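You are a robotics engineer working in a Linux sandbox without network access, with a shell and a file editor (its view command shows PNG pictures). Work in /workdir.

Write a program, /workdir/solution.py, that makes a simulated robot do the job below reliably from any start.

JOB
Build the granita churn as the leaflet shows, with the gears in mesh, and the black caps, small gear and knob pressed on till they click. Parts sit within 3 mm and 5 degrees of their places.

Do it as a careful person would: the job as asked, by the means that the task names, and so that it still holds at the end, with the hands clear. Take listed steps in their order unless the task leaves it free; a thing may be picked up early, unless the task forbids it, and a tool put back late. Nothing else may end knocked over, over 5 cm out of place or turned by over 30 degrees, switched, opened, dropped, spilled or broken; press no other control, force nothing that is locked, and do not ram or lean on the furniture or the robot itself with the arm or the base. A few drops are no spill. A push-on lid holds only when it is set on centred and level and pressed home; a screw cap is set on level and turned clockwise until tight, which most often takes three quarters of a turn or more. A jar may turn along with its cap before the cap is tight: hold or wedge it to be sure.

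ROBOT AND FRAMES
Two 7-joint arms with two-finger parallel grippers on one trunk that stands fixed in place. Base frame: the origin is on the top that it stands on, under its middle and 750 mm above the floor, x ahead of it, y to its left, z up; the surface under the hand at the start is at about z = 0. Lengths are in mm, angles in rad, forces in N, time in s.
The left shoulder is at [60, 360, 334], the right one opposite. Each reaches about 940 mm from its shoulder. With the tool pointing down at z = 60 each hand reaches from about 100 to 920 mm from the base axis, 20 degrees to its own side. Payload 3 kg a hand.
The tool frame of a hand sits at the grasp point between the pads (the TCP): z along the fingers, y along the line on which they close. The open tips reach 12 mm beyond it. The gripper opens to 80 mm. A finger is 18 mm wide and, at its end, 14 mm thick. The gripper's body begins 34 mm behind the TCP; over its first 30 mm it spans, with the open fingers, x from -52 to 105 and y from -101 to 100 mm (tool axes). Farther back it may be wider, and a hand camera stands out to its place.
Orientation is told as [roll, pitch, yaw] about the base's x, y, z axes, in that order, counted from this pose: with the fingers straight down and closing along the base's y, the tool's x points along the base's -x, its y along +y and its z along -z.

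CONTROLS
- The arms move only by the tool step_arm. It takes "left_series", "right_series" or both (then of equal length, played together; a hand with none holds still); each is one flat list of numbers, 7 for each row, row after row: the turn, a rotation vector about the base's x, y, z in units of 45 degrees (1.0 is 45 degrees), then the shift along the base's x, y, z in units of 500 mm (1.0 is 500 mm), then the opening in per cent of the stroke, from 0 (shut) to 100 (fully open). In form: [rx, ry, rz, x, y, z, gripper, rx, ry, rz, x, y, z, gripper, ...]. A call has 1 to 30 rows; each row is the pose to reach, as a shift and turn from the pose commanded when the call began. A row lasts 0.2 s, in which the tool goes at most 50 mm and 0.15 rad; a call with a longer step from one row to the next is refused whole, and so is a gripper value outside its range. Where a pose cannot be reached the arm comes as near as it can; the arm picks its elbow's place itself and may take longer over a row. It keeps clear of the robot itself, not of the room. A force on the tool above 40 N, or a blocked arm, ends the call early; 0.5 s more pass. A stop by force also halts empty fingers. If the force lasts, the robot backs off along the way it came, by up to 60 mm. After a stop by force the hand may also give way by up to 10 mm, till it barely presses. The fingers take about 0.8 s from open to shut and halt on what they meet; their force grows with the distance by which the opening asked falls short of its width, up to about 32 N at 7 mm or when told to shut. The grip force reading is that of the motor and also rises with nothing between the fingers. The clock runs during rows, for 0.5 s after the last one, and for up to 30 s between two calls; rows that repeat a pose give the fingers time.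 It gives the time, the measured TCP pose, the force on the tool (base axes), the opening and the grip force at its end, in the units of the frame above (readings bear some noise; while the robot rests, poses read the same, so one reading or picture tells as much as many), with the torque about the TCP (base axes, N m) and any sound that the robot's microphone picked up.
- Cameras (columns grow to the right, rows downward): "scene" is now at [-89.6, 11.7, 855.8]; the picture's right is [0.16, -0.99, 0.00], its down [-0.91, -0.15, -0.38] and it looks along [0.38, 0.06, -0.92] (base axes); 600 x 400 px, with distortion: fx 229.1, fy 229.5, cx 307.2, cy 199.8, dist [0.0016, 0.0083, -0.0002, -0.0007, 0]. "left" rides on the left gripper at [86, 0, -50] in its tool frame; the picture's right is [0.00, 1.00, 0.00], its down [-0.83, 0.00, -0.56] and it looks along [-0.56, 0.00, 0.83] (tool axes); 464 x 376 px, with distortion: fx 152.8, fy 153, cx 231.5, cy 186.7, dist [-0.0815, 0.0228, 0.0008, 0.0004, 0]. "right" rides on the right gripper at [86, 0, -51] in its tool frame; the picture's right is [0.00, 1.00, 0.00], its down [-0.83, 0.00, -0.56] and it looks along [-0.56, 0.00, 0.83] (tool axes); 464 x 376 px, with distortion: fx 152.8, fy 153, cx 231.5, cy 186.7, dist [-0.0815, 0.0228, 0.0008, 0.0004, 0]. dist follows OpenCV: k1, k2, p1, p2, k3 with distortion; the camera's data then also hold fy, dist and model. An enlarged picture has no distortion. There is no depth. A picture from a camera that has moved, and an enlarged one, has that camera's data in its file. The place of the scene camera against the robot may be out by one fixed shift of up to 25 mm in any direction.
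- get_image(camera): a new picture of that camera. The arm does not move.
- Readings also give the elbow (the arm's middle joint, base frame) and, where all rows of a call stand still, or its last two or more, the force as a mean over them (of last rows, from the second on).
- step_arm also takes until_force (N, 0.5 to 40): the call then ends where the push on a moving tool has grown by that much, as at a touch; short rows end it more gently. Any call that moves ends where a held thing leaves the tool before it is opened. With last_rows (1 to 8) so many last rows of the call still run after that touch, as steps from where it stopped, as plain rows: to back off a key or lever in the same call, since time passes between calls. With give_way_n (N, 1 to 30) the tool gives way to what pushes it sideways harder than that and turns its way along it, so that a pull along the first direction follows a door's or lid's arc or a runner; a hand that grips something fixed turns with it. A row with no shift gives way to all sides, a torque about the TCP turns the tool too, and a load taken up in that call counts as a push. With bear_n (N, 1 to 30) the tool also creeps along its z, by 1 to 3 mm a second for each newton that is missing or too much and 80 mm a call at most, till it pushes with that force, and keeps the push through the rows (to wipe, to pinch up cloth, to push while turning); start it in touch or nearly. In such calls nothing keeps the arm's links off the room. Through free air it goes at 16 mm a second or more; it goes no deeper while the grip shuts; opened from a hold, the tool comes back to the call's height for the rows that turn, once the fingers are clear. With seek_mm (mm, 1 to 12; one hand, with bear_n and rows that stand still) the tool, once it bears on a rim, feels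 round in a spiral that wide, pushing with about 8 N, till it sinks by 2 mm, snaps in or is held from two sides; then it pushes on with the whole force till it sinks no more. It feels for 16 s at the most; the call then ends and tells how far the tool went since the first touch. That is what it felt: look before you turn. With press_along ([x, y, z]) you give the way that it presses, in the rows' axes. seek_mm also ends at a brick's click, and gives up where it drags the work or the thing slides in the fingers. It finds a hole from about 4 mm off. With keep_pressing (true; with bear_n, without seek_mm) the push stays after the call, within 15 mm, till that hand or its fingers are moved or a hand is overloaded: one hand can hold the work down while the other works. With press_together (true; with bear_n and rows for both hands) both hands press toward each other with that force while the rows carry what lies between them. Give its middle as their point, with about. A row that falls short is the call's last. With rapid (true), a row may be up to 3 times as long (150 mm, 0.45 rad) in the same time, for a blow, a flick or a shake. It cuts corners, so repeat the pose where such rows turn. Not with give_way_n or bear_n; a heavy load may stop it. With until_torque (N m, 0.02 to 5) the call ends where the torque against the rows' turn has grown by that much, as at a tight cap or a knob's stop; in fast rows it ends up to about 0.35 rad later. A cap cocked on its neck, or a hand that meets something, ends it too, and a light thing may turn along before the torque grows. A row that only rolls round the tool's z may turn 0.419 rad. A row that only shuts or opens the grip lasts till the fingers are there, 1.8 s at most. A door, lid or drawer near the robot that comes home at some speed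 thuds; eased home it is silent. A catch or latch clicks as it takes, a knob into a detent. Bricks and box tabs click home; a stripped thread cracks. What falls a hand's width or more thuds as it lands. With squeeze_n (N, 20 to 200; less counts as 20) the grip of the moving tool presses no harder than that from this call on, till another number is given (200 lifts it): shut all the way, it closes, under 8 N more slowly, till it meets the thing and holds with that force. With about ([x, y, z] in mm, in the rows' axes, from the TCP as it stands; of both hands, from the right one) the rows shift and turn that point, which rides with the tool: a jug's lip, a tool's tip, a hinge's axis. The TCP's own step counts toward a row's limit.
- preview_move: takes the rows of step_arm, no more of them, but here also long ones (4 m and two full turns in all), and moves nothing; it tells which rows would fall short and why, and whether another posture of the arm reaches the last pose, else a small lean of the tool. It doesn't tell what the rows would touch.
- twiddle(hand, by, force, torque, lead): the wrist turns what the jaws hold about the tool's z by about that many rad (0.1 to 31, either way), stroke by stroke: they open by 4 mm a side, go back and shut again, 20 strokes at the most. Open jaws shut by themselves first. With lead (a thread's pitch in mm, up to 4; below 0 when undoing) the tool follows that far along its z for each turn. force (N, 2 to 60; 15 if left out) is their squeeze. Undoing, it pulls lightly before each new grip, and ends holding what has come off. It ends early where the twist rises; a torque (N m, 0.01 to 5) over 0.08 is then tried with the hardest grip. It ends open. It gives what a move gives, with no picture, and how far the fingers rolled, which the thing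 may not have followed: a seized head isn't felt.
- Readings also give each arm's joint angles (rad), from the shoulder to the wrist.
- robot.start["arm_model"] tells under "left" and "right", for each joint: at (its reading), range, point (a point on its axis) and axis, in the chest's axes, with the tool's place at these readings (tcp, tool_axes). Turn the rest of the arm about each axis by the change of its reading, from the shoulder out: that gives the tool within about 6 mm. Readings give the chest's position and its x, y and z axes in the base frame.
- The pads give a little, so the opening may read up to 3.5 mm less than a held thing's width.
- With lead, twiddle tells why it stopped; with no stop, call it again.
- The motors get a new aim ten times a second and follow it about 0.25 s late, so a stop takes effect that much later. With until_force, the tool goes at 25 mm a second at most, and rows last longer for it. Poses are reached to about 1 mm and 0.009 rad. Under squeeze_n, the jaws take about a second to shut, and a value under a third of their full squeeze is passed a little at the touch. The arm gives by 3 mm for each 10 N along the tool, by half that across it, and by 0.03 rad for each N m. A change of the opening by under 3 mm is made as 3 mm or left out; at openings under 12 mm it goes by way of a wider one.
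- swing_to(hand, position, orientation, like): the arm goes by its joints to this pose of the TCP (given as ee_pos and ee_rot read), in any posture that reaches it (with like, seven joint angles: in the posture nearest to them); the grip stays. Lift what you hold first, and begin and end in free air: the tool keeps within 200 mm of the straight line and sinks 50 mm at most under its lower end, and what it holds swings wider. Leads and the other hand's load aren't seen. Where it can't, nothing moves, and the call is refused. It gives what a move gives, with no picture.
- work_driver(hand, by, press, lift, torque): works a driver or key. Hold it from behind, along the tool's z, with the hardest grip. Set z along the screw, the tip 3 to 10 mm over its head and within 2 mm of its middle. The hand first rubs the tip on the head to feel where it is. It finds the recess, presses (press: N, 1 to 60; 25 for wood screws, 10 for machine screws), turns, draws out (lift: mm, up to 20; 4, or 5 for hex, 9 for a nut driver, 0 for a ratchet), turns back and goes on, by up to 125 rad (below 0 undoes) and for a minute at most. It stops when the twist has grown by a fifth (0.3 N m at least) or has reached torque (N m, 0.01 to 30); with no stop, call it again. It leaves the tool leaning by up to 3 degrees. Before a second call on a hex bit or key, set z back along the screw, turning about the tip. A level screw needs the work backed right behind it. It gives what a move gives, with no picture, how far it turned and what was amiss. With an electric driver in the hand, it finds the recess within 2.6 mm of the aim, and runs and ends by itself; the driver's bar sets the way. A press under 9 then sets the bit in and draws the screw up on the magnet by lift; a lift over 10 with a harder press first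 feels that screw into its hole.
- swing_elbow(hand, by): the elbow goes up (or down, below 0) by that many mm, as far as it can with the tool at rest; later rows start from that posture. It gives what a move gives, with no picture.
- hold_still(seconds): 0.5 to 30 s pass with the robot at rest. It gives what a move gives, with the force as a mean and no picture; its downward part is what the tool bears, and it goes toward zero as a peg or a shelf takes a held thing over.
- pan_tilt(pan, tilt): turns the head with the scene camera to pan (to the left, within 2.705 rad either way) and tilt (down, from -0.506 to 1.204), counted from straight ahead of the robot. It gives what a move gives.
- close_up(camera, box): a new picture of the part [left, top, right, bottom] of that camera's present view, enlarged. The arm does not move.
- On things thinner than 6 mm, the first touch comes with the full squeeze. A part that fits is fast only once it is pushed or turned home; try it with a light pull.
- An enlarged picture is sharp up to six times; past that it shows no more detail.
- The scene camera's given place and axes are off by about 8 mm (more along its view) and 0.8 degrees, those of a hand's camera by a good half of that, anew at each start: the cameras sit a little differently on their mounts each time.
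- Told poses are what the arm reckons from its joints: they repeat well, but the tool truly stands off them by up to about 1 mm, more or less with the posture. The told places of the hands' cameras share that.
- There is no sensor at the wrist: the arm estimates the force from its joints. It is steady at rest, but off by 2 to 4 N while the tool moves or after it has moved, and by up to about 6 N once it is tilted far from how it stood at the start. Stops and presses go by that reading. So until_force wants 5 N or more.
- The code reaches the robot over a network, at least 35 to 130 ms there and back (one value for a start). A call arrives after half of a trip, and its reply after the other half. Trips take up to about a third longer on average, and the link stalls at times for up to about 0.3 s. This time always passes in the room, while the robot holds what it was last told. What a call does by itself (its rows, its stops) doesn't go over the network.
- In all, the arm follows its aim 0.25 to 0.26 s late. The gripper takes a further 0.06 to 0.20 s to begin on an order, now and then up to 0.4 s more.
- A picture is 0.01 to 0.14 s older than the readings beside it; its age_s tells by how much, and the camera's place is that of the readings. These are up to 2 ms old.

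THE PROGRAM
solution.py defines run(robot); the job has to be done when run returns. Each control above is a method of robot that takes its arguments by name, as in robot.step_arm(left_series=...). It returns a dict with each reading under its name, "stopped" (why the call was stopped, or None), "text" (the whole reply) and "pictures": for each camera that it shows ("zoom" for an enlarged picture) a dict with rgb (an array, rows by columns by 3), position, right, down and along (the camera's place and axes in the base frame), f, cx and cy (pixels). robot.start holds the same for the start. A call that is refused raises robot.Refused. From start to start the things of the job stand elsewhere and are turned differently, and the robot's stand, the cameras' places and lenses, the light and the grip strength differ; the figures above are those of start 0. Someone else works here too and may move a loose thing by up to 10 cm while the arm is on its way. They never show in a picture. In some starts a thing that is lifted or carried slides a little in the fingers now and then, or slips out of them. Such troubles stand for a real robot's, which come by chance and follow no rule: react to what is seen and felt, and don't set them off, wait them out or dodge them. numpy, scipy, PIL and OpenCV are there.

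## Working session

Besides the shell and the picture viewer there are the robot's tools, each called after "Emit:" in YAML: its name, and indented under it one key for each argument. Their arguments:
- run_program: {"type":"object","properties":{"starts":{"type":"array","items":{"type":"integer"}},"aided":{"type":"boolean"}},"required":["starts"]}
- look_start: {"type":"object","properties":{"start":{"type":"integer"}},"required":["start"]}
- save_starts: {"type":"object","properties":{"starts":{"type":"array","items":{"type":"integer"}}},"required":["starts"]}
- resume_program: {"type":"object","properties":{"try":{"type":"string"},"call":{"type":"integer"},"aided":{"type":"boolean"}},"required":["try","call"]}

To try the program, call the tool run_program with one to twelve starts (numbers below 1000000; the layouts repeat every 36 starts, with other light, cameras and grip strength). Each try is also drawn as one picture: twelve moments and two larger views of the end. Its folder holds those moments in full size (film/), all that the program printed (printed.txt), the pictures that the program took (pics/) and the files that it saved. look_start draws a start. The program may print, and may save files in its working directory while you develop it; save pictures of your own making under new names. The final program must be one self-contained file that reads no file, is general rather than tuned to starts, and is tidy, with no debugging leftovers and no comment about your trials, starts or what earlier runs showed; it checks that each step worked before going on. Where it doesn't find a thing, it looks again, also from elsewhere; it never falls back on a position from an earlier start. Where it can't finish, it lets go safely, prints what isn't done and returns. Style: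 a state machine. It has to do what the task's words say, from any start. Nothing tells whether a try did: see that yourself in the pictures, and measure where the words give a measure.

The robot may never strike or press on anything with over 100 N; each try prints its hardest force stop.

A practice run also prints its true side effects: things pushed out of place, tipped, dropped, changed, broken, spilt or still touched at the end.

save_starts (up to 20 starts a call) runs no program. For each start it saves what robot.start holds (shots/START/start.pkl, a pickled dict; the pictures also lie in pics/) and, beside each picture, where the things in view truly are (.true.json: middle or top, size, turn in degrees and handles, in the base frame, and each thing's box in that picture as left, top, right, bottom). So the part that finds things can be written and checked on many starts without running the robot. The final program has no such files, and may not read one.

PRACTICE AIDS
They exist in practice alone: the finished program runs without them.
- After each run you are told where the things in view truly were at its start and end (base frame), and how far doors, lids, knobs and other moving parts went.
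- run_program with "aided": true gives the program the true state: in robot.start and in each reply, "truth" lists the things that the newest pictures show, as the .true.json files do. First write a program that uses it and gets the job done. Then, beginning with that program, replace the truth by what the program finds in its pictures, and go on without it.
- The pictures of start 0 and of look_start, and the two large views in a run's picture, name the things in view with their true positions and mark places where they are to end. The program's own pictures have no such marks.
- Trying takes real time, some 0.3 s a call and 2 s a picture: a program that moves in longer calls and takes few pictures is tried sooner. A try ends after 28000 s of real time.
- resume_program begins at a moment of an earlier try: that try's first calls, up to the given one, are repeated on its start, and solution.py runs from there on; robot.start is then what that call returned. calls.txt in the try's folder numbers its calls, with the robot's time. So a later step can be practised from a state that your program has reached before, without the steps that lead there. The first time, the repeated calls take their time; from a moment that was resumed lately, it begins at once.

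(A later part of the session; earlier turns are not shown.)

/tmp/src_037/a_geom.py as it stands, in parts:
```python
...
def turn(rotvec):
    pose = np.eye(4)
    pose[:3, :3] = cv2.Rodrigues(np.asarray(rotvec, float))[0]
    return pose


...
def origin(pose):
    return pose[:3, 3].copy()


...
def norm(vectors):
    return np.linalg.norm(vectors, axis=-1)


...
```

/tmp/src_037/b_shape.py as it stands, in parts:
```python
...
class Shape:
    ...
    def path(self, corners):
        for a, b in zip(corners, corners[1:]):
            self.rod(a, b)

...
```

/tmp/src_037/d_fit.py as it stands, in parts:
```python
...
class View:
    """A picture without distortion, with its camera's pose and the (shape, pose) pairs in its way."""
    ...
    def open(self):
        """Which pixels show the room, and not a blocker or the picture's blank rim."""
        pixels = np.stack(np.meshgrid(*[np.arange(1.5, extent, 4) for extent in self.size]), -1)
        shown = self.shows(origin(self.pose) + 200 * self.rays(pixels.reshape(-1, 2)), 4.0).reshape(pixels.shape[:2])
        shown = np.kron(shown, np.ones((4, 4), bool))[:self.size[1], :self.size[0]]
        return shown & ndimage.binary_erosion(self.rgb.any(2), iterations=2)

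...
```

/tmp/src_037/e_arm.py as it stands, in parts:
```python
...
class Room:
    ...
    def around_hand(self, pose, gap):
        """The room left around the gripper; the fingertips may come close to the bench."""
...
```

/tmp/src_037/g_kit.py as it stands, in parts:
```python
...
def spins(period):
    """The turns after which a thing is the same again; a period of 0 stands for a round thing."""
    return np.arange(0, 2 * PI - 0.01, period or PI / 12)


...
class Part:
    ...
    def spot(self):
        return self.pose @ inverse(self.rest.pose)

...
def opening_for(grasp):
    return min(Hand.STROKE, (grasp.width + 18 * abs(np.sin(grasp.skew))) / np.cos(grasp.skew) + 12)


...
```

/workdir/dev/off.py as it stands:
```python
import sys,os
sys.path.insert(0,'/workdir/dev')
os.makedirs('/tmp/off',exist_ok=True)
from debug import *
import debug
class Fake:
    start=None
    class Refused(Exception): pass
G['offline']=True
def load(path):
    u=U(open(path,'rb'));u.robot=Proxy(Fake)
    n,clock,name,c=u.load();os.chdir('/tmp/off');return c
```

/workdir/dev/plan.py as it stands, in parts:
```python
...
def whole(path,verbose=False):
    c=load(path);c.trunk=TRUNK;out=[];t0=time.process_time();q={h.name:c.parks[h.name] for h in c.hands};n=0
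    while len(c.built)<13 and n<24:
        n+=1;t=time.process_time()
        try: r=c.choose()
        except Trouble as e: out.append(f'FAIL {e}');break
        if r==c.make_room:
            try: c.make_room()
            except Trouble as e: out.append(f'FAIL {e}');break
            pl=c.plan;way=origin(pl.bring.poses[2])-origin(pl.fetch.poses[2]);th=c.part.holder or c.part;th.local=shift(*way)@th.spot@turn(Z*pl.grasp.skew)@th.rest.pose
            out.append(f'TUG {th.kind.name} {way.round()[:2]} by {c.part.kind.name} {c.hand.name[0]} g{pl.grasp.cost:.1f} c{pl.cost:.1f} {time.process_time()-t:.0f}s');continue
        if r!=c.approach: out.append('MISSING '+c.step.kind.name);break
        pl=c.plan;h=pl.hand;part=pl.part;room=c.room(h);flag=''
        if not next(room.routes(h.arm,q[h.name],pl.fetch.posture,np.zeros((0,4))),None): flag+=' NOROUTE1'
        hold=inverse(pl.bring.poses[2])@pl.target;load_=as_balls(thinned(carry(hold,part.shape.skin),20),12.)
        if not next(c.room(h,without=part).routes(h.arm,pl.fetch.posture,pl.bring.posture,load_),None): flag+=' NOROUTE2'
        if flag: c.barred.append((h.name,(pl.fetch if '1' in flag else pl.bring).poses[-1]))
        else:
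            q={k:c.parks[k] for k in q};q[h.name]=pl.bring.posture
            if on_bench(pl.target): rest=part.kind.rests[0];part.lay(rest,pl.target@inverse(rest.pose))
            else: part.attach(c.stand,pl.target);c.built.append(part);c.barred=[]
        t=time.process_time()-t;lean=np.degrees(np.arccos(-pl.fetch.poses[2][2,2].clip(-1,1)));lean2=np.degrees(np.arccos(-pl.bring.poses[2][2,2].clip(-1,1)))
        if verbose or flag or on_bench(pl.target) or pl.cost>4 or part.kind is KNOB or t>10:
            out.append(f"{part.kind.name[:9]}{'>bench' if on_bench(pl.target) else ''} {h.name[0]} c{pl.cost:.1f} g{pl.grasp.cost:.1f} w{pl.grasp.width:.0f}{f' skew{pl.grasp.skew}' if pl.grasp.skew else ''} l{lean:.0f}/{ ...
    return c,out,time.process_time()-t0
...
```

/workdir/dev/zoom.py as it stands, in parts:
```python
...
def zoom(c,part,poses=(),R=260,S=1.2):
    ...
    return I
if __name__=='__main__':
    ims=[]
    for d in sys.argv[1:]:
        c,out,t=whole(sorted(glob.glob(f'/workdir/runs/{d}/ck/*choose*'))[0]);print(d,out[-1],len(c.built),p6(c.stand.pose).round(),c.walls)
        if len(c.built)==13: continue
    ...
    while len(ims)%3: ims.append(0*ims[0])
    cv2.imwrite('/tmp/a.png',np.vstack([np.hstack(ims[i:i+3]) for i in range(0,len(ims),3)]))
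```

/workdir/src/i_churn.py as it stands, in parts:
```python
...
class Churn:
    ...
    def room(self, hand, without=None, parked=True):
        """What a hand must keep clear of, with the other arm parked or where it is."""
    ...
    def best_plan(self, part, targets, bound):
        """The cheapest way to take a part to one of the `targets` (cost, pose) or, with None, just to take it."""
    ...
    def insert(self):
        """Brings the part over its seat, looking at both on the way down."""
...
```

Emit:
run_program:
  starts: [72,73,74,89,90,91,93]
  aided: true

```text
start 72: the program ran to its end; ended at 774 s after 648 calls; force stops 1, the hardest at 40 N; side effects: none; picture: runs/039_start72/film.png
truly, at the start (base frame, mm): churn stand middle [391.0, 16.0, 82.0], turned -91.0 degrees; chiller pack middle [246.0, 17.0, 47.0], turned -96.0 degrees; chiller pack middle [402.0, 329.0, 47.0], turned 159.0 degrees; chiller pack middle [260.0, 122.0, 47.0], turned -88.0 degrees; chiller pack middle [153.0, 188.0, 47.0], turned 117.0 degrees; freezing can middle [433.0, 212.0, 53.0], turned 134.0 degrees; churn paddle middle [455.0, -192.0, 75.0], turned -15.0 degrees; can lid middle [204.0, 337.0, 14.0], turned 14.0 degrees; gear bridge middle [147.0, 20.0, 13.0], turned -114.0 degrees; large gear middle [233.0, -217.0, 13.0], turned -87.0 degrees; locking cap middle [221.0, -106.0, 9.0], turned -68.0 degrees; locking cap middle [55.0, -239.0, 9.0], turned -131.0 degrees; small gear middle [351.0, -253.0, 11.0], turned 113.0 degrees; crank knob middle [276.0, -315.0, 9.0], turned -19.0 degrees; leaflet middle [621.0, 86.0, 133.0], turned -89.0 degrees; granita pot middle [280.0, -565.0, 28.0], turned -90.0 degrees
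truly, at the end (base frame, mm): churn stand middle [391.0, 16.0, 82.0], turned -91.0 degrees; chiller pack middle [336.0, 17.0, 59.0], turned -91.0 degrees; chiller pack middle [447.0, 16.0, 59.0], turned -90.0 degrees; chiller pack middle [392.0, -40.0, 59.0], turned -1.0 degrees; chiller pack middle [392.0, 73.0, 59.0], turned 179.0 degrees; freezing can middle [392.0, 16.0, 65.0], turned -62.0 degrees; churn paddle middle [392.0, 18.0, 91.0], turned 1.0 degrees; can lid middle [392.0, 17.0, 124.0], turned 59.0 degrees; gear bridge middle [392.0, 17.0, 153.0], turned -91.0 degrees; large gear middle [392.0, -20.0, 164.0], turned -93.0 degrees; locking cap middle [391.0, -69.0, 159.0], turned -38.0 degrees; locking cap middle [393.0, 101.0, 159.0], turned 4.0 degrees; small gear middle [392.0, 18.0, 162.0], turned 130.0 degrees; crank knob middle [376.0, -20.0, 180.0], turned -36.0 degrees
lower: the right hand has lost its load
grasp: the large gear is not where it was
The churn is built.
real 524 cpu 68 MB 963

start 73: the program ran to its end; ended at 811 s after 648 calls; force stops 0; side effects: none; picture: runs/039_start73/film.png
truly, at the start (base frame, mm): churn stand middle [362.0, 7.0, 82.0], turned -83.0 degrees; chiller pack middle [112.0, 184.0, 47.0], turned 65.0 degrees; chiller pack middle [309.0, 307.0, 47.0], turned 12.0 degrees; chiller pack middle [488.0, 148.0, 47.0], turned 101.0 degrees; chiller pack middle [394.0, 274.0, 47.0], turned 175.0 degrees; freezing can middle [394.0, 181.0, 53.0], turned -104.0 degrees; churn paddle middle [451.0, -220.0, 75.0], turned 167.0 degrees; can lid middle [256.0, 219.0, 14.0], turned -84.0 degrees; gear bridge middle [241.0, 11.0, 13.0], turned -88.0 degrees; large gear middle [450.0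, -318.0, 13.0], turned -133.0 degrees; locking cap middle [259.0, -204.0, 9.0], turned 44.0 degrees; locking cap middle [296.0, -363.0, 9.0], turned 70.0 degrees; small gear middle [187.0, -151.0, 11.0], turned -44.0 degrees; crank knob middle [187.0, -58.0, 9.0], turned 124.0 degrees; leaflet middle [632.0, 20.0, 133.0], turned -90.0 degrees; granita pot middle [280.0, -565.0, 28.0], turned -90.0 degrees
truly, at the end (base frame, mm): churn stand middle [362.0, 7.0, 82.0], turned -83.0 degrees; chiller pack middle [356.0, 63.0, 59.0], turned 8.0 degrees; chiller pack middle [418.0, 15.0, 59.0], turned 99.0 degrees; chiller pack middle [307.0, 1.0, 59.0], turned 98.0 degrees; chiller pack middle [370.0, -48.0, 59.0], turned -172.0 degrees; freezing can middle [364.0, 7.0, 65.0], turned -112.0 degrees; churn paddle middle [364.0, 8.0, 91.0], turned 97.0 degrees; can lid middle [364.0, 7.0, 124.0], turned 60.0 degrees; gear bridge middle [363.0, 8.0, 153.0], turned -83.0 degrees; large gear middle [368.0, -28.0, 164.0], turned -80.0 degrees; locking cap middle [373.0, -77.0, 159.0], turned 37.0 degrees; locking cap middle [352.0, 92.0, 159.0], turned -132.0 degrees; small gear middle [364.0, 8.0, 162.0], turned 147.0 degrees; crank knob middle [353.0, -31.0, 180.0], turned 43.0 degrees
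The churn is built.
real 586 cpu 75 MB 864

start 74: the program ran to its end; ended at 773 s after 651 calls; force stops 0; side effects: none; picture: runs/039_start74/film.png
truly, at the start (base frame, mm): churn stand middle [355.0, -149.0, 82.0], turned -89.0 degrees; chiller pack middle [583.0, 131.0, 47.0], turned -162.0 degrees; chiller pack middle [252.0, 112.0, 47.0], turned -174.0 degrees; chiller pack middle [503.0, -194.0, 47.0], turned -83.0 degrees; chiller pack middle [491.0, -90.0, 47.0], turned -114.0 degrees; freezing can middle [366.0, 80.0, 53.0], turned 109.0 degrees; churn paddle middle [362.0, -325.0, 75.0], turned -174.0 degrees; can lid middle [151.0, 10.0, 14.0], turned 65.0 degrees; gear bridge middle [140.0, -188.0, 13.0], turned -116.0 degrees; large gear middle [380.0, -441.0, 13.0], turned -98.0 degrees; locking cap middle [244.0, -215.0, 9.0], turned 105.0 degrees; locking cap middle [288.0, -333.0, 9.0], turned -85.0 degrees; small gear middle [260.0, -534.0, 11.0], turned -143.0 degrees; crank knob middle [271.0, -458.0, 9.0], turned -35.0 degrees; leaflet middle [632.0, -129.0, 133.0], turned -90.0 degrees; granita pot middle [280.0, -715.0, 28.0], turned -90.0 degrees
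truly, at the end (base frame, mm): churn stand middle [355.0, -149.0, 82.0], turned -89.0 degrees; chiller pack middle [354.0, -92.0, 59.0], turned 1.0 degrees; chiller pack middle [358.0, -203.0, 59.0], turned -179.0 degrees; chiller pack middle [300.0, -150.0, 59.0], turned -89.0 degrees; chiller pack middle [413.0, -147.0, 59.0], turned -89.0 degrees; freezing can middle [356.0, -149.0, 65.0], turned -175.0 degrees; can lid middle [356.0, -149.0, 124.0], turned 111.0 degrees; gear bridge middle [356.0, -149.0, 153.0], turned -89.0 degrees; large gear middle [358.0, -186.0, 164.0], turned -94.0 degrees; locking cap middle [354.0, -64.0, 159.0], turned 1.0 degrees; locking cap middle [358.0, -234.0, 159.0], turned -83.0 degrees; small gear middle [356.0, -149.0, 162.0], turned 14.0 degrees; crank knob middle [342.0, -185.0, 180.0], turned 31.0 degrees
The churn is built.
real 570 cpu 90 MB 834

start 89: the program ran to its end; ended at 768 s after 654 calls; force stops 0; side effects: none; picture: runs/039_start89/film.png
truly, at the start (base frame, mm): churn stand middle [366.0, -71.0, 82.0], turned -83.0 degrees; chiller pack middle [141.0, 223.0, 47.0], turned -40.0 degrees; chiller pack middle [230.0, 222.0, 47.0], turned -55.0 degrees; chiller pack middle [462.0, 85.0, 47.0], turned -125.0 degrees; chiller pack middle [467.0, 171.0, 47.0], turned -51.0 degrees; freezing can middle [349.0, 132.0, 53.0], turned 1.0 degrees; churn paddle middle [85.0, -209.0, 75.0], turned 28.0 degrees; can lid middle [151.0, 6.0, 14.0], turned 37.0 degrees; gear bridge middle [245.0, -80.0, 13.0], turned -90.0 degrees; large gear middle [508.0, -411.0, 13.0], turned -40.0 degrees; locking cap middle [197.0, -271.0, 9.0], turned 145.0 degrees; locking cap middle [319.0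, -376.0, 9.0], turned -85.0 degrees; small gear middle [439.0, -272.0, 11.0], turned 98.0 degrees; crank knob middle [235.0, -490.0, 9.0], turned 140.0 degrees; leaflet middle [633.0, -97.0, 133.0], turned -90.0 degrees; granita pot middle [280.0, -665.0, 28.0], turned -90.0 degrees
truly, at the end (base frame, mm): churn stand middle [366.0, -71.0, 82.0], turned -83.0 degrees; chiller pack middle [359.0, -15.0, 59.0], turned -172.0 degrees; chiller pack middle [422.0, -63.0, 59.0], turned -83.0 degrees; chiller pack middle [373.0, -127.0, 59.0], turned 8.0 degrees; chiller pack middle [310.0, -77.0, 59.0], turned -83.0 degrees; freezing can middle [367.0, -71.0, 65.0], turned -66.0 degrees; can lid middle [366.0, -71.0, 124.0], turned 29.0 degrees; gear bridge middle [367.0, -71.0, 153.0], turned -83.0 degrees; large gear middle [372.0, -107.0, 164.0], turned -88.0 degrees; locking cap middle [355.0, 14.0, 159.0], turned -131.0 degrees; locking cap middle [377.0, -155.0, 159.0], turned -122.0 degrees; small gear middle [366.0, -72.0, 162.0], turned -9.0 degrees; crank knob middle [357.0, -108.0, 180.0], turned 33.0 degrees
insert: the large gear is not where it was
The churn is built.
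real 540 cpu 75 MB 932

start 90: the program ran to its end; ended at 725 s after 627 calls; force stops 0; side effects: none; picture: runs/039_start90/film.png
truly, at the start (base frame, mm): churn stand middle [417.0, -102.0, 82.0], turned -81.0 degrees; chiller pack middle [316.0, 177.0, 47.0], turned 13.0 degrees; chiller pack middle [269.0, 237.0, 47.0], turned -22.0 degrees; chiller pack middle [379.0, 249.0, 47.0], turned -67.0 degrees; chiller pack middle [117.0, 80.0, 47.0], turned -179.0 degrees; freezing can middle [459.0, 121.0, 53.0], turned 111.0 degrees; churn paddle middle [273.0, -465.0, 75.0], turned -74.0 degrees; can lid middle [302.0, 84.0, 14.0], turned -118.0 degrees; gear bridge middle [135.0, -99.0, 13.0], turned 171.0 degrees; large gear middle [179.0, -190.0, 13.0], turned 10.0 degrees; locking cap middle [213.0, -274.0, 9.0], turned 90.0 degrees; locking cap middle [408.0, -245.0, 9.0], turned -130.0 degrees; small gear middle [198.0, 15.0, 11.0], turned -12.0 degrees; crank knob middle [211.0, -341.0, 9.0], turned -116.0 degrees; leaflet middle [632.0, -80.0, 133.0], turned -90.0 degrees; press spindle middle [425.0, 335.0, 31.0], turned -90.0 degrees
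truly, at the end (base frame, mm): churn stand middle [417.0, -102.0, 82.0], turned -81.0 degrees; chiller pack middle [427.0, -158.0, 59.0], turned 9.0 degrees; chiller pack middle [473.0, -93.0, 59.0], turned 99.0 degrees; chiller pack middle [362.0, -112.0, 59.0], turned -80.0 degrees; chiller pack middle [408.0, -46.0, 59.0], turned -170.0 degrees; freezing can middle [417.0, -102.0, 65.0], turned 134.0 degrees; can lid middle [418.0, -102.0, 124.0], turned -123.0 degrees; gear bridge middle [418.0, -103.0, 153.0], turned -80.0 degrees; large gear middle [424.0, -139.0, 164.0], turned -86.0 degrees; locking cap middle [431.0, -186.0, 159.0], turned -67.0 degrees; locking cap middle [403.0, -18.0, 159.0], turned -138.0 degrees; small gear middle [418.0, -102.0, 162.0], turned -131.0 degrees; crank knob middle [409.0, -140.0, 180.0], turned 29.0 degrees
approach: the left arm cannot reach down as planned
The churn is built.
real 538 cpu 78 MB 827

start 91: the program ran to its end; ended at 1593 s after 860 calls; force stops 0; side effects: none; picture: runs/039_start91/film.png
truly, at the start (base frame, mm): churn stand middle [395.0, 12.0, 82.0], turned -90.0 degrees; chiller pack middle [433.0, 203.0, 47.0], turned -2.0 degrees; chiller pack middle [207.0, 303.0, 47.0], turned 100.0 degrees; chiller pack middle [140.0, 170.0, 47.0], turned -72.0 degrees; chiller pack middle [499.0, 294.0, 47.0], turned -179.0 degrees; freezing can middle [315.0, 246.0, 53.0], turned 90.0 degrees; churn paddle middle [414.0, -140.0, 75.0], turned 86.0 degrees; can lid middle [128.0, 53.0, 14.0], turned 103.0 degrees; gear bridge middle [272.0, 37.0, 13.0], turned 92.0 degrees; large gear middle [497.0, -249.0, 13.0], turned -111.0 degrees; locking cap middle [305.0, -293.0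, 9.0], turned 105.0 degrees; locking cap middle [235.0, -147.0, 9.0], turned -162.0 degrees; small gear middle [505.0, -24.0, 11.0], turned -100.0 degrees; crank knob middle [149.0, -128.0, 9.0], turned -53.0 degrees; leaflet middle [632.0, 20.0, 133.0], turned -90.0 degrees
truly, at the end (base frame, mm): churn stand middle [383.0, 18.0, 82.0], turned -94.0 degrees; chiller pack middle [379.0, -38.0, 59.0], turned -4.0 degrees; chiller pack middle [388.0, 75.0, 59.0], turned -4.0 degrees; chiller pack middle [440.0, 13.0, 59.0], turned -94.0 degrees; chiller pack middle [328.0, 22.0, 59.0], turned 86.0 degrees; freezing can middle [383.0, 18.0, 65.0], turned 57.0 degrees; churn paddle middle [383.0, 17.0, 91.0], turned -97.0 degrees; can lid middle [383.0, 17.0, 124.0], turned 98.0 degrees; gear bridge middle [383.0, 17.0, 153.0], turned -94.0 degrees; large gear middle [497.0, -249.0, 13.0], turned -111.0 degrees; locking cap middle [389.0, 103.0, 159.0], turned 23.0 degrees; locking cap middle [377.0, -67.0, 159.0], turned -105.0 degrees; small gear middle [505.0, -24.0, 11.0], turned -100.0 degrees; crank knob middle [149.0, -128.0, 9.0], turned -53.0 degrees
Not done: small gear, large gear, knob
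real 1325 cpu 620 MB 949

start 93: the program ran to its end; ended at 1439 s after 796 calls; force stops 0; side effects: none; picture: runs/039_start93/film.png
truly, at the start (base frame, mm): churn stand middle [364.0, -127.0, 82.0], turned -92.0 degrees; chiller pack middle [229.0, 216.0, 47.0], turned 106.0 degrees; chiller pack middle [399.0, 143.0, 47.0], turned 91.0 degrees; chiller pack middle [465.0, 147.0, 47.0], turned -127.0 degrees; chiller pack middle [327.0, 211.0, 47.0], turned 177.0 degrees; freezing can middle [415.0, 40.0, 53.0], turned -90.0 degrees; churn paddle middle [201.0, -116.0, 75.0], turned -177.0 degrees; can lid middle [258.0, 97.0, 14.0], turned -54.0 degrees; gear bridge middle [145.0, 83.0, 13.0], turned -79.0 degrees; large gear middle [445.0, -319.0, 13.0], turned 92.0 degrees; locking cap middle [292.0, -432.0, 9.0], turned -70.0 degrees; locking cap middle [342.0, -438.0, 9.0], turned 23.0 degrees; small gear middle [487.0, -176.0, 11.0], turned 53.0 degrees; crank knob middle [266.0, -276.0, 9.0], turned -26.0 degrees; leaflet middle [632.0, -130.0, 133.0], turned -90.0 degrees; press spindle middle [425.0, 285.0, 31.0], turned -90.0 degrees
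truly, at the end (base frame, mm): churn stand middle [363.0, -127.0, 82.0], turned -93.0 degrees; chiller pack middle [366.0, -71.0, 59.0], turned -3.0 degrees; chiller pack middle [420.0, -129.0, 59.0], turned 87.0 degrees; chiller pack middle [306.0, -124.0, 59.0], turned -93.0 degrees; chiller pack middle [361.0, -184.0, 59.0], turned -2.0 degrees; freezing can middle [364.0, -127.0, 65.0], turned -136.0 degrees; churn paddle middle [364.0, -127.0, 91.0], turned 87.0 degrees; can lid middle [364.0, -127.0, 124.0], turned 90.0 degrees; gear bridge middle [364.0, -128.0, 153.0], turned -92.0 degrees; large gear middle [445.0, -319.0, 13.0], turned 92.0 degrees; locking cap middle [367.0, -43.0, 159.0], turned 3.0 degrees; locking cap middle [360.0, -212.0, 159.0], turned 125.0 degrees; small gear middle [487.0, -176.0, 11.0], turned 53.0 degrees; crank knob middle [266.0, -276.0, 9.0], turned -26.0 degrees
Not done: small gear, large gear, knob
real 1153 cpu 476 MB 847
```

```bash
cd /workdir/dev; python3 plan.py 039_start91 039_start93 037_start78 2>&1 | cut -c1-700; python3 why2.py 039_start91 039_start93 037_start78 | cut -c1-300
```

```text
039_start91 54s chiller p>bench r c5.1 g2.2 w66 l46/46 3s | can r c4.4 g2.5 w4 l0/0 2s | bridge>bench r c6.5 g4.5 w30 l23/23 3s | TUG stand [-38.  65.] by bridge l g0.0 c3.1 29s | knob>bench l c7.9 g5.5 w18 l0/0 2s | knob l c2.3 g0.4 w18 l37/51 1s
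039_start93 41s can r c4.1 g2.5 w4 l0/0 3s | TUG stand [-42.   0.] by bridge r g0.0 c4.4 17s | small gea r c5.1 g1.0 w16 l23/23 1s | knob>bench r c16.4 g9.1 w33 l11/11 4s | knob r c1.8 g0.4 w18 l37/51 1s
037_start78 134s chiller p l c4.3 g0.5 w20 l11/11 3s | chiller p l c4.3 g1.2 w66 l23/23 1s | chiller p r c5.5 g1.2 w66 l23/23 3s | chiller p>bench l c4.8 g1.4 w66 l23/23 2s | can r c4.8 g3.0 w4 l11/11 3s | bridge>bench l c9.3 g7.8 w30 l34/34 10s | cap>bench r c9.8 g2.6 w19 l54/54 5s | TUG stand [-75.   0.] by small gear r g1.0 c2.5 32s | large gea>bench r c4.4 g0.0 w50 l0/0 18s | TUG stand [  0. -75.] by chiller pack r g1.2 c14.6 32s | knob>bench r c18.8 g11.8 w33 l54/54 2s | knob r c2.9 g0.4 w18 l37/51 0sTraceback (most recent call last):
  File "/workdir/dev/why2.py", line 4, in <module>
    c=load(f'/workdir/dev/hard/{d}.pkl')
  File "/workdir/dev/off.py", line 11, in load
    u=U(open(path,'rb'));u.robot=Proxy(Fake)
        ~~~~^^^^^^^^^^^
FileNotFoundError: [Errno 2] No such file or directory: '/workdir/dev/hard/039_start91.pkl'
```

```bash
cd /workdir/dev; cat > stuck.py <<'E'
"""Which parts cannot be taken (with only the later parts as obstacles)?"""
from zoom import *
ims=[]
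def first(d): return load(sorted(glob.glob(f'/workdir/runs/{d}/ck/*choose*'))[0])
def stuck(c,bound=HARD):
    order=[s.kind for s in STEPS];allp=list(c.parts);out=[]
    for part in allp[1:]:
        c.parts=[p for p in allp if p is c.stand or p is part or order.index(p.kind)>order.index(part.kind)]
        pl=c.best_plan(part,None,bound)
        if not pl or pl.cost>9: out.append((part,pl,list(c.parts)))
    c.parts=allp;return out
if __name__=='__main__':
  for d in sys.argv[1:]:
    c=first(d);c.trunk=TRUNK;t=time.process_time();res=stuck(c)
    print(d,int(d.split('start')[1])%36,f'{time.process_time()-t:.0f}s',[(p.kind.name,origin(p.pose)[:2].round().tolist(),pl and round(pl.cost,1)) for p,pl,_ in res],flush=True)
    for part,pl,parts in res:
        if pl: continue
        c.parts=parts;room=c.room(c.hands[0],without=part)
        best=max(((room.around_hand(part.spot@turn(Z*y)@g.pose,opening_for(g)),i,part.spot@turn(Z*y)@g.pose) for i,g in enumerate(part.rest.grasps) for y in spins(part.rest.period)),key=lambda r:r[0])
        I=zoom(c,part,[best[2]],200,1.0);cv2.putText(I,f'{d[4:]} {part.kind.name} {best[0]:.0f}',(5,20),0,.55,(255,255,255));ims.append(I)
  while len(ims)%3 or not ims: ims.append(np.zeros((400,400,3),np.uint8))
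  cv2.imwrite('/tmp/a.png',np.vstack([np.hstack(ims[i:i+3]) for i in range(0,len(ims),3)]))
E
python3 stuck.py 039_start91 039_start93 037_start78 037_start82 035_start69 035_start70 035_start67 037_start77
```

```text
039_start91 19 5s [('small gear', [506.0, -25.0], None)]
039_start93 21 6s [('small gear', [485.0, -176.0], None), ('knob', [280.0, -286.0], np.float64(10.2))]
037_start78 6 8s [('knob', [150.0, -283.0], np.float64(15.4))]
037_start82 10 6s [('chiller pack', [206.0, -428.0], None), ('knob', [127.0, -452.0], None)]
035_start69 33 4s [('chiller pack', [192.0, 432.0], None), ('knob', [392.0, -78.0], np.float64(13.1))]
035_start70 34 5s [('knob', [479.0, -35.0], None)]
035_start67 31 4s [('bridge', [231.0, -387.0], None), ('cap', [153.0, -420.0], None)]
037_start77 5 5s [('cap', [138.0, -277.0], None)]
```

View /tmp/a.png

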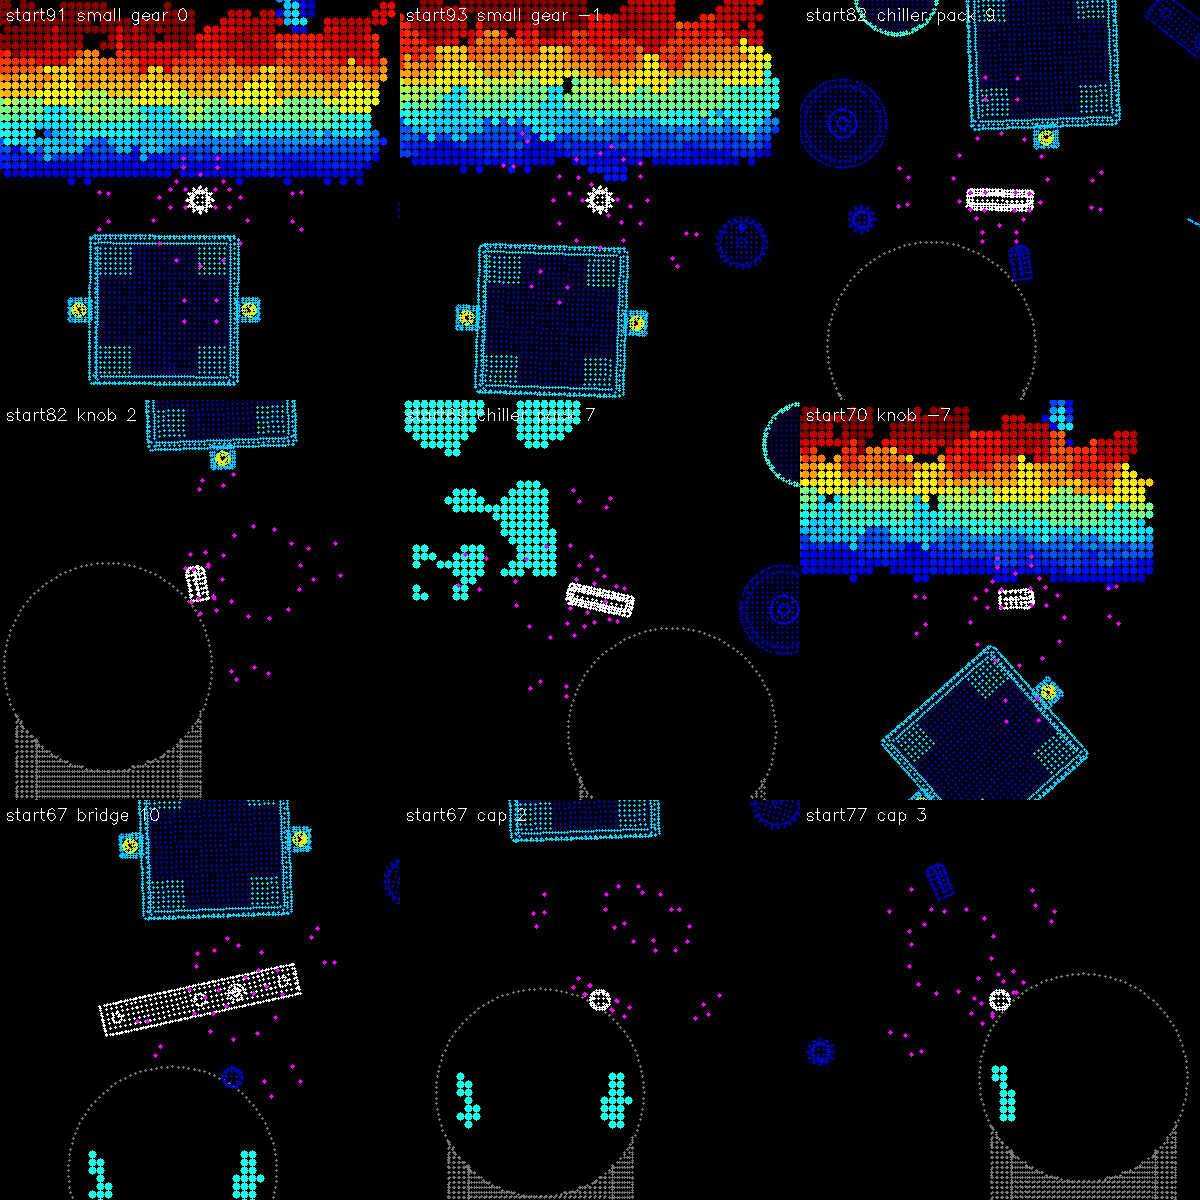

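```bash
cd /workdir/dev; cat > /tmp/v33.py <<'E'
import sys;sys.path.insert(0,'/workdir/dev')
from stuck import *
c=first('035_start69')
cl,wi,seen=pickle.load(open('/workdir/runs/035_start69/views.pkl','rb'))
for n,l in seen.items():
    for p,t in l:
        if norm(p[:2]-(200,480))<170: print(n,t['centre'],t.get('size'),t['foot_top_z'],t['yaw'])
ims=[]
for pic,pose,tool,wood in cl[-2:]+wi[-2:]:
    v=View(pic,pose);im=(255*(v.rgb[:,:,::-1]/255.)**.75).astype(np.uint8);im=cv2.resize(im,(640,520))
    ims.append(im[::-1,::-1])
cv2.imwrite('/tmp/a.png',np.vstack([np.hstack(ims[:2]),np.hstack(ims[2:])]))
E
python3 /tmp/v33.py
```

```text
chiller pack [192.0, 432.0, 47.0] [66.0, 20.0, 94.0] [0.0, 94.0] 78.0
oak stave [290.0, 514.0, 47.0] [36.0, 8.0, 70.0] [12.0, 82.0] -90.0
oak stave [250.0, 514.0, 47.0] [36.0, 8.0, 70.0] [12.0, 82.0] -90.0
oak stave [210.0, 514.0, 47.0] [36.0, 8.0, 70.0] [12.0, 82.0] -90.0
```

View /tmp/a.png

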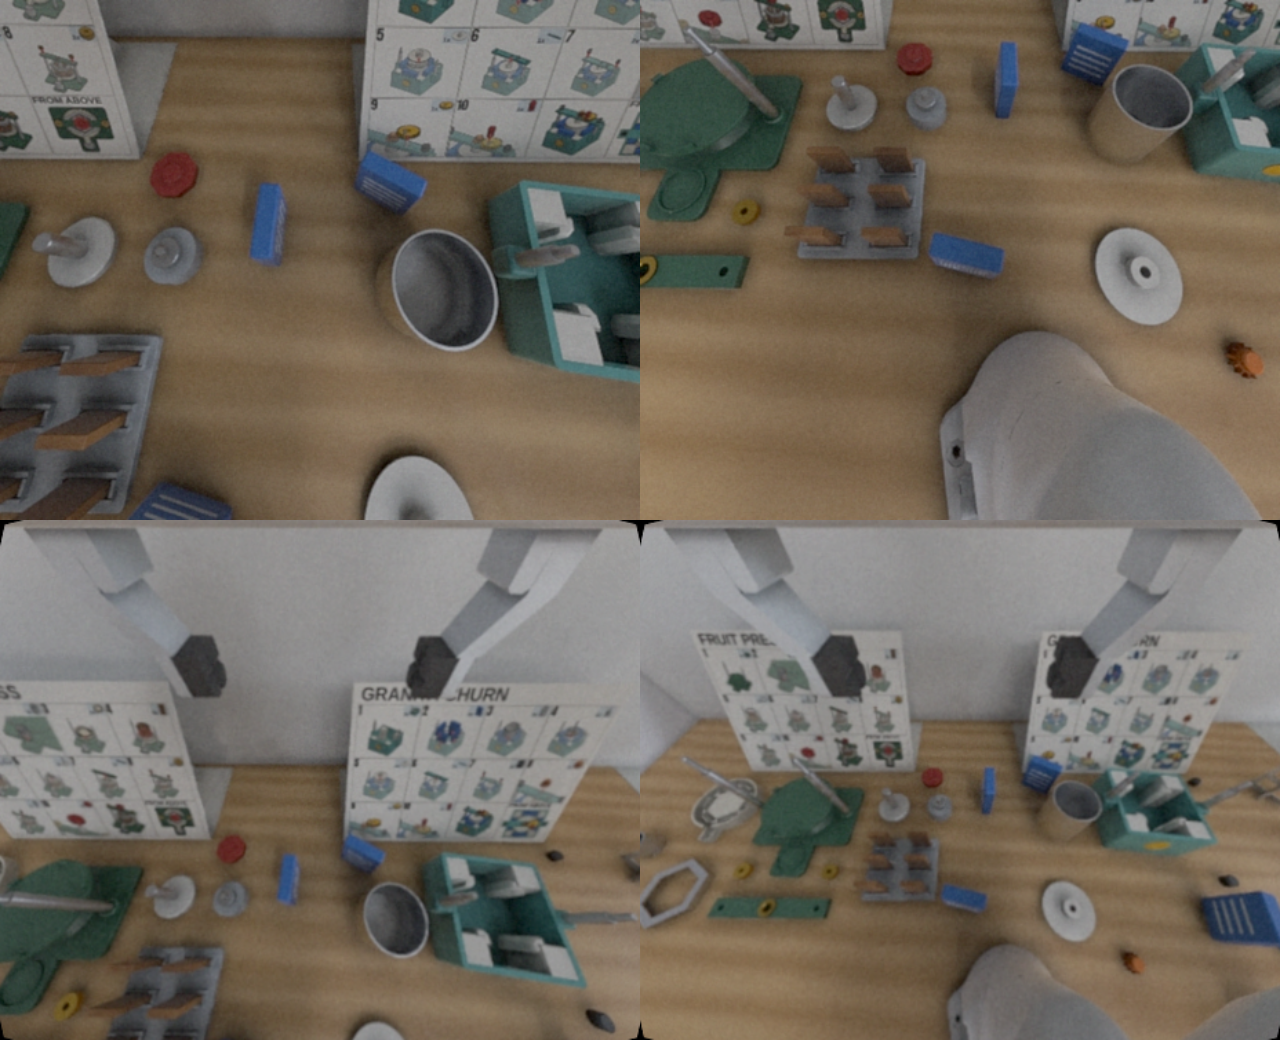

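```bash
cd /workdir; for r in 037_start77 039_start72 036_start40 036_start75; do echo == $r; grep -B7 -A0 "TROUBLE the .* lost its load" runs/$r/log.txt | sed 's/   */ /g' | cut -c1-230; done; echo; grep -B12 -A3 "TROUBLE" runs/039_start89/log.txt | sed 's/   */ /g' | cut -c1-200
```

```text
== 037_start77
 419.9 step_ l (6, [-0.8, -0.6, -30.5], 39) {'until_force': 8.0} -> [305.0, 216.0, 30.8] F [0.4, -2.1, -1.1] gap 39.4 
 420.9 step_ l (2, [0.3, 0.1, -4.5], 39) -> [305.3, 216.2, 25.9] F [1.3, -2.1, -1.4] gap 39.4 
 421.9 step_ l (1, [0.0, 0.0, 0.0], 0) -> [305.2, 216.2, 25.9] F [1.3, -1.9, -1.3] gap 27.1 
 421.9 fit fit_load [ 0.23 -0.03 -0.4 -0.18 -0.05 -0.02] 0.9
 421.9 STATE carry 6 lid calls 354
 423.1 step_ l (3, [0.0, 0.0, 35.4], 0) -> [305.4, 216.6, 61.5] F [3.4, -0.4, -3.3] gap 27.1 
 424.2 step_ l (4, [0.4, -0.3, 94.8], 0) -> [305.4, 216.3, 130.2] F [0.9, -0.9, -1.7] gap 0.0 stopped in row 3 (left hand): the held thing left the tool 
 424.2 TROUBLE the left hand has lost its load
== 039_start72
 456.6 step_ r (1, [-0.2, 0.2, -11.5], 0) -> [392.2, 14.7, 187.2] F [-0.8, 0.8, -2.4] gap 29.4 
 457.4 step_ r (1, [-0.1, 0.5, 0.2], 0) -> [391.9, 15.9, 188.2] F [-1.0, 1.1, -2.9] gap 29.4 
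 458.2 step_ r (1, [0.2, -0.7, -0.8], 0) -> [392.2, 14.7, 186.4] F [-0.6, 1.3, -2.5] gap 29.4 
 459.1 step_ r (1, [-0.1, 0.5, 1.0], 0) -> [393.0, 15.8, 187.8] F [-1.5, 0.7, -3.1] gap 29.4 
 459.1 STATE lower 7 bridge calls 373
 461.3 step_ r (8, [-0.0, -0.0, -12.0], 0) {'until_force': 7.0} -> [392.3, 15.2, 176.3] F [-2.1, 1.5, -1.3] gap 29.1 
 462.9 step_ r (4, [-0.0, -0.0, -13.4], 0) {'until_force': 7.0} -> [387.0, 17.0, 165.2] F [-13.6, 0.0, 0.6] gap 16.8 stopped in row 4 (right hand): TOUCH 
 462.9 TROUBLE the right hand has lost its load
== 036_start40
 912.2 step_ l (6, [1.1, 1.4, -30.4], 45) {'until_force': 8.0} -> [159.4, -211.6, 18.9] F [1.6, 1.1, 0.6] gap 44.5 
 913.2 step_ l (2, [-0.5, 0.1, -4.2], 45) -> [158.6, -211.6, 15.4] F [2.1, 0.5, 1.8] gap 44.5 
 914.7 step_ l (1, [0.0, 0.0, 0.0], 0) -> [159.0, -211.2, 15.5] F [1.8, 0.6, 0.8] gap 32.5 
 914.7 fit fit_load [-0.17 -0.07 0.18 -0.07 -0.04 0.02] 0.92
 914.7 STATE carry 12 knob calls 732
 916.2 step_ l (3, [0.0, 0.0, 34.2], 0) -> [159.5, -211.1, 48.8] F [1.4, -0.6, 0.9] gap 27.7 
 916.7 step_ l (5, [36.2, 56.4, 95.9], 0) -> [159.6, -208.8, 51.9] F [1.1, -0.9, 1.0] gap 0.0 stopped in row 1 (left hand): the held thing left the tool 
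 916.7 TROUBLE the left hand has lost its load
== 036_start75
 525.4 step_ r (6, [0.1, -0.0, -30.6], 16) {'until_force': 8.0} -> [439.0, 130.8, 111.8] F [-0.7, -0.8, 0.2] gap 15.8 
 526.4 step_ r (2, [0.1, -0.1, -4.4], 16) -> [439.0, 130.7, 107.6] F [0.1, 0.0, 0.5] gap 15.8 
 527.4 step_ r (1, [0.0, 0.0, 0.0], 0) -> [438.9, 130.7, 107.9] F [-0.8, -0.5, 0.5] gap 3.7 
 527.4 fit fit_load [-0.55 -0.12 0.93 -0.09 -0.02 0.06] 0.96
 527.4 STATE carry 4 can calls 339
 528.8 step_ r (3, [0.0, 0.0, 34.5], 0) -> [438.2, 130.6, 141.7] F [-1.2, 0.0, -1.5] gap 3.7 
 530.1 step_ r (4, [2.1, -0.5, 95.7], 0) -> [440.6, 130.6, 238.1] F [-1.0, -0.2, 0.9] gap 0.0 stopped in row 4 (right hand): the held thing left the tool 
 530.1 TROUBLE the right hand has lost its load

 713.0 fit fit_load [ 0.16 -0.07 0.74 -0.15 -0.91 0.07] 0.74
 713.0 STATE carry 12 knob calls 614
 714.3 step_ r (3, [0.0, 0.0, 34.9], 0) -> [237.3, -492.5, 51.5] F [-0.5, -0.6, -0.5] gap 17.3 
 715.8 step_ r (4, [-0.8, -2.2, 94.7], 0) -> [236.2, -495.2, 145.7] F [0.3, -2.0, 2.0] gap 17.3 
 715.8 fit fit_load [-0.1 -0.11 0.15 -0.18 -0.61 0.08] 0.92
 719.5 swing r -> [369.2, -344.0, 208.8] F [-1.0, -0.7, -0.5] gap 17.3 
 722.1 swing r -> [360.7, -105.5, 243.1] F [-3.0, -1.5, -0.3] gap 17.3 
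 722.1 STATE insert 12 knob calls 620
 722.1 fit fit_load [ 0.1 -0.03 0.02 -0.22 0.13 0.07] 0.89
 722.1 edges 33
 722.1 edges 432
 722.1 fit sight_seat [ 0.22 0.03 0. 0. 0. -0.02] 0.39
 722.1 TROUBLE the large gear is not where it was
 722.1 STATE recover 12 knob calls 623
 722.1 STATE seek_stand 12 knob calls 623
 724.4 swing r -> [366.0, -70.4, 380.2] F [0.5, -1.5, 0.8] gap 17.3 
```

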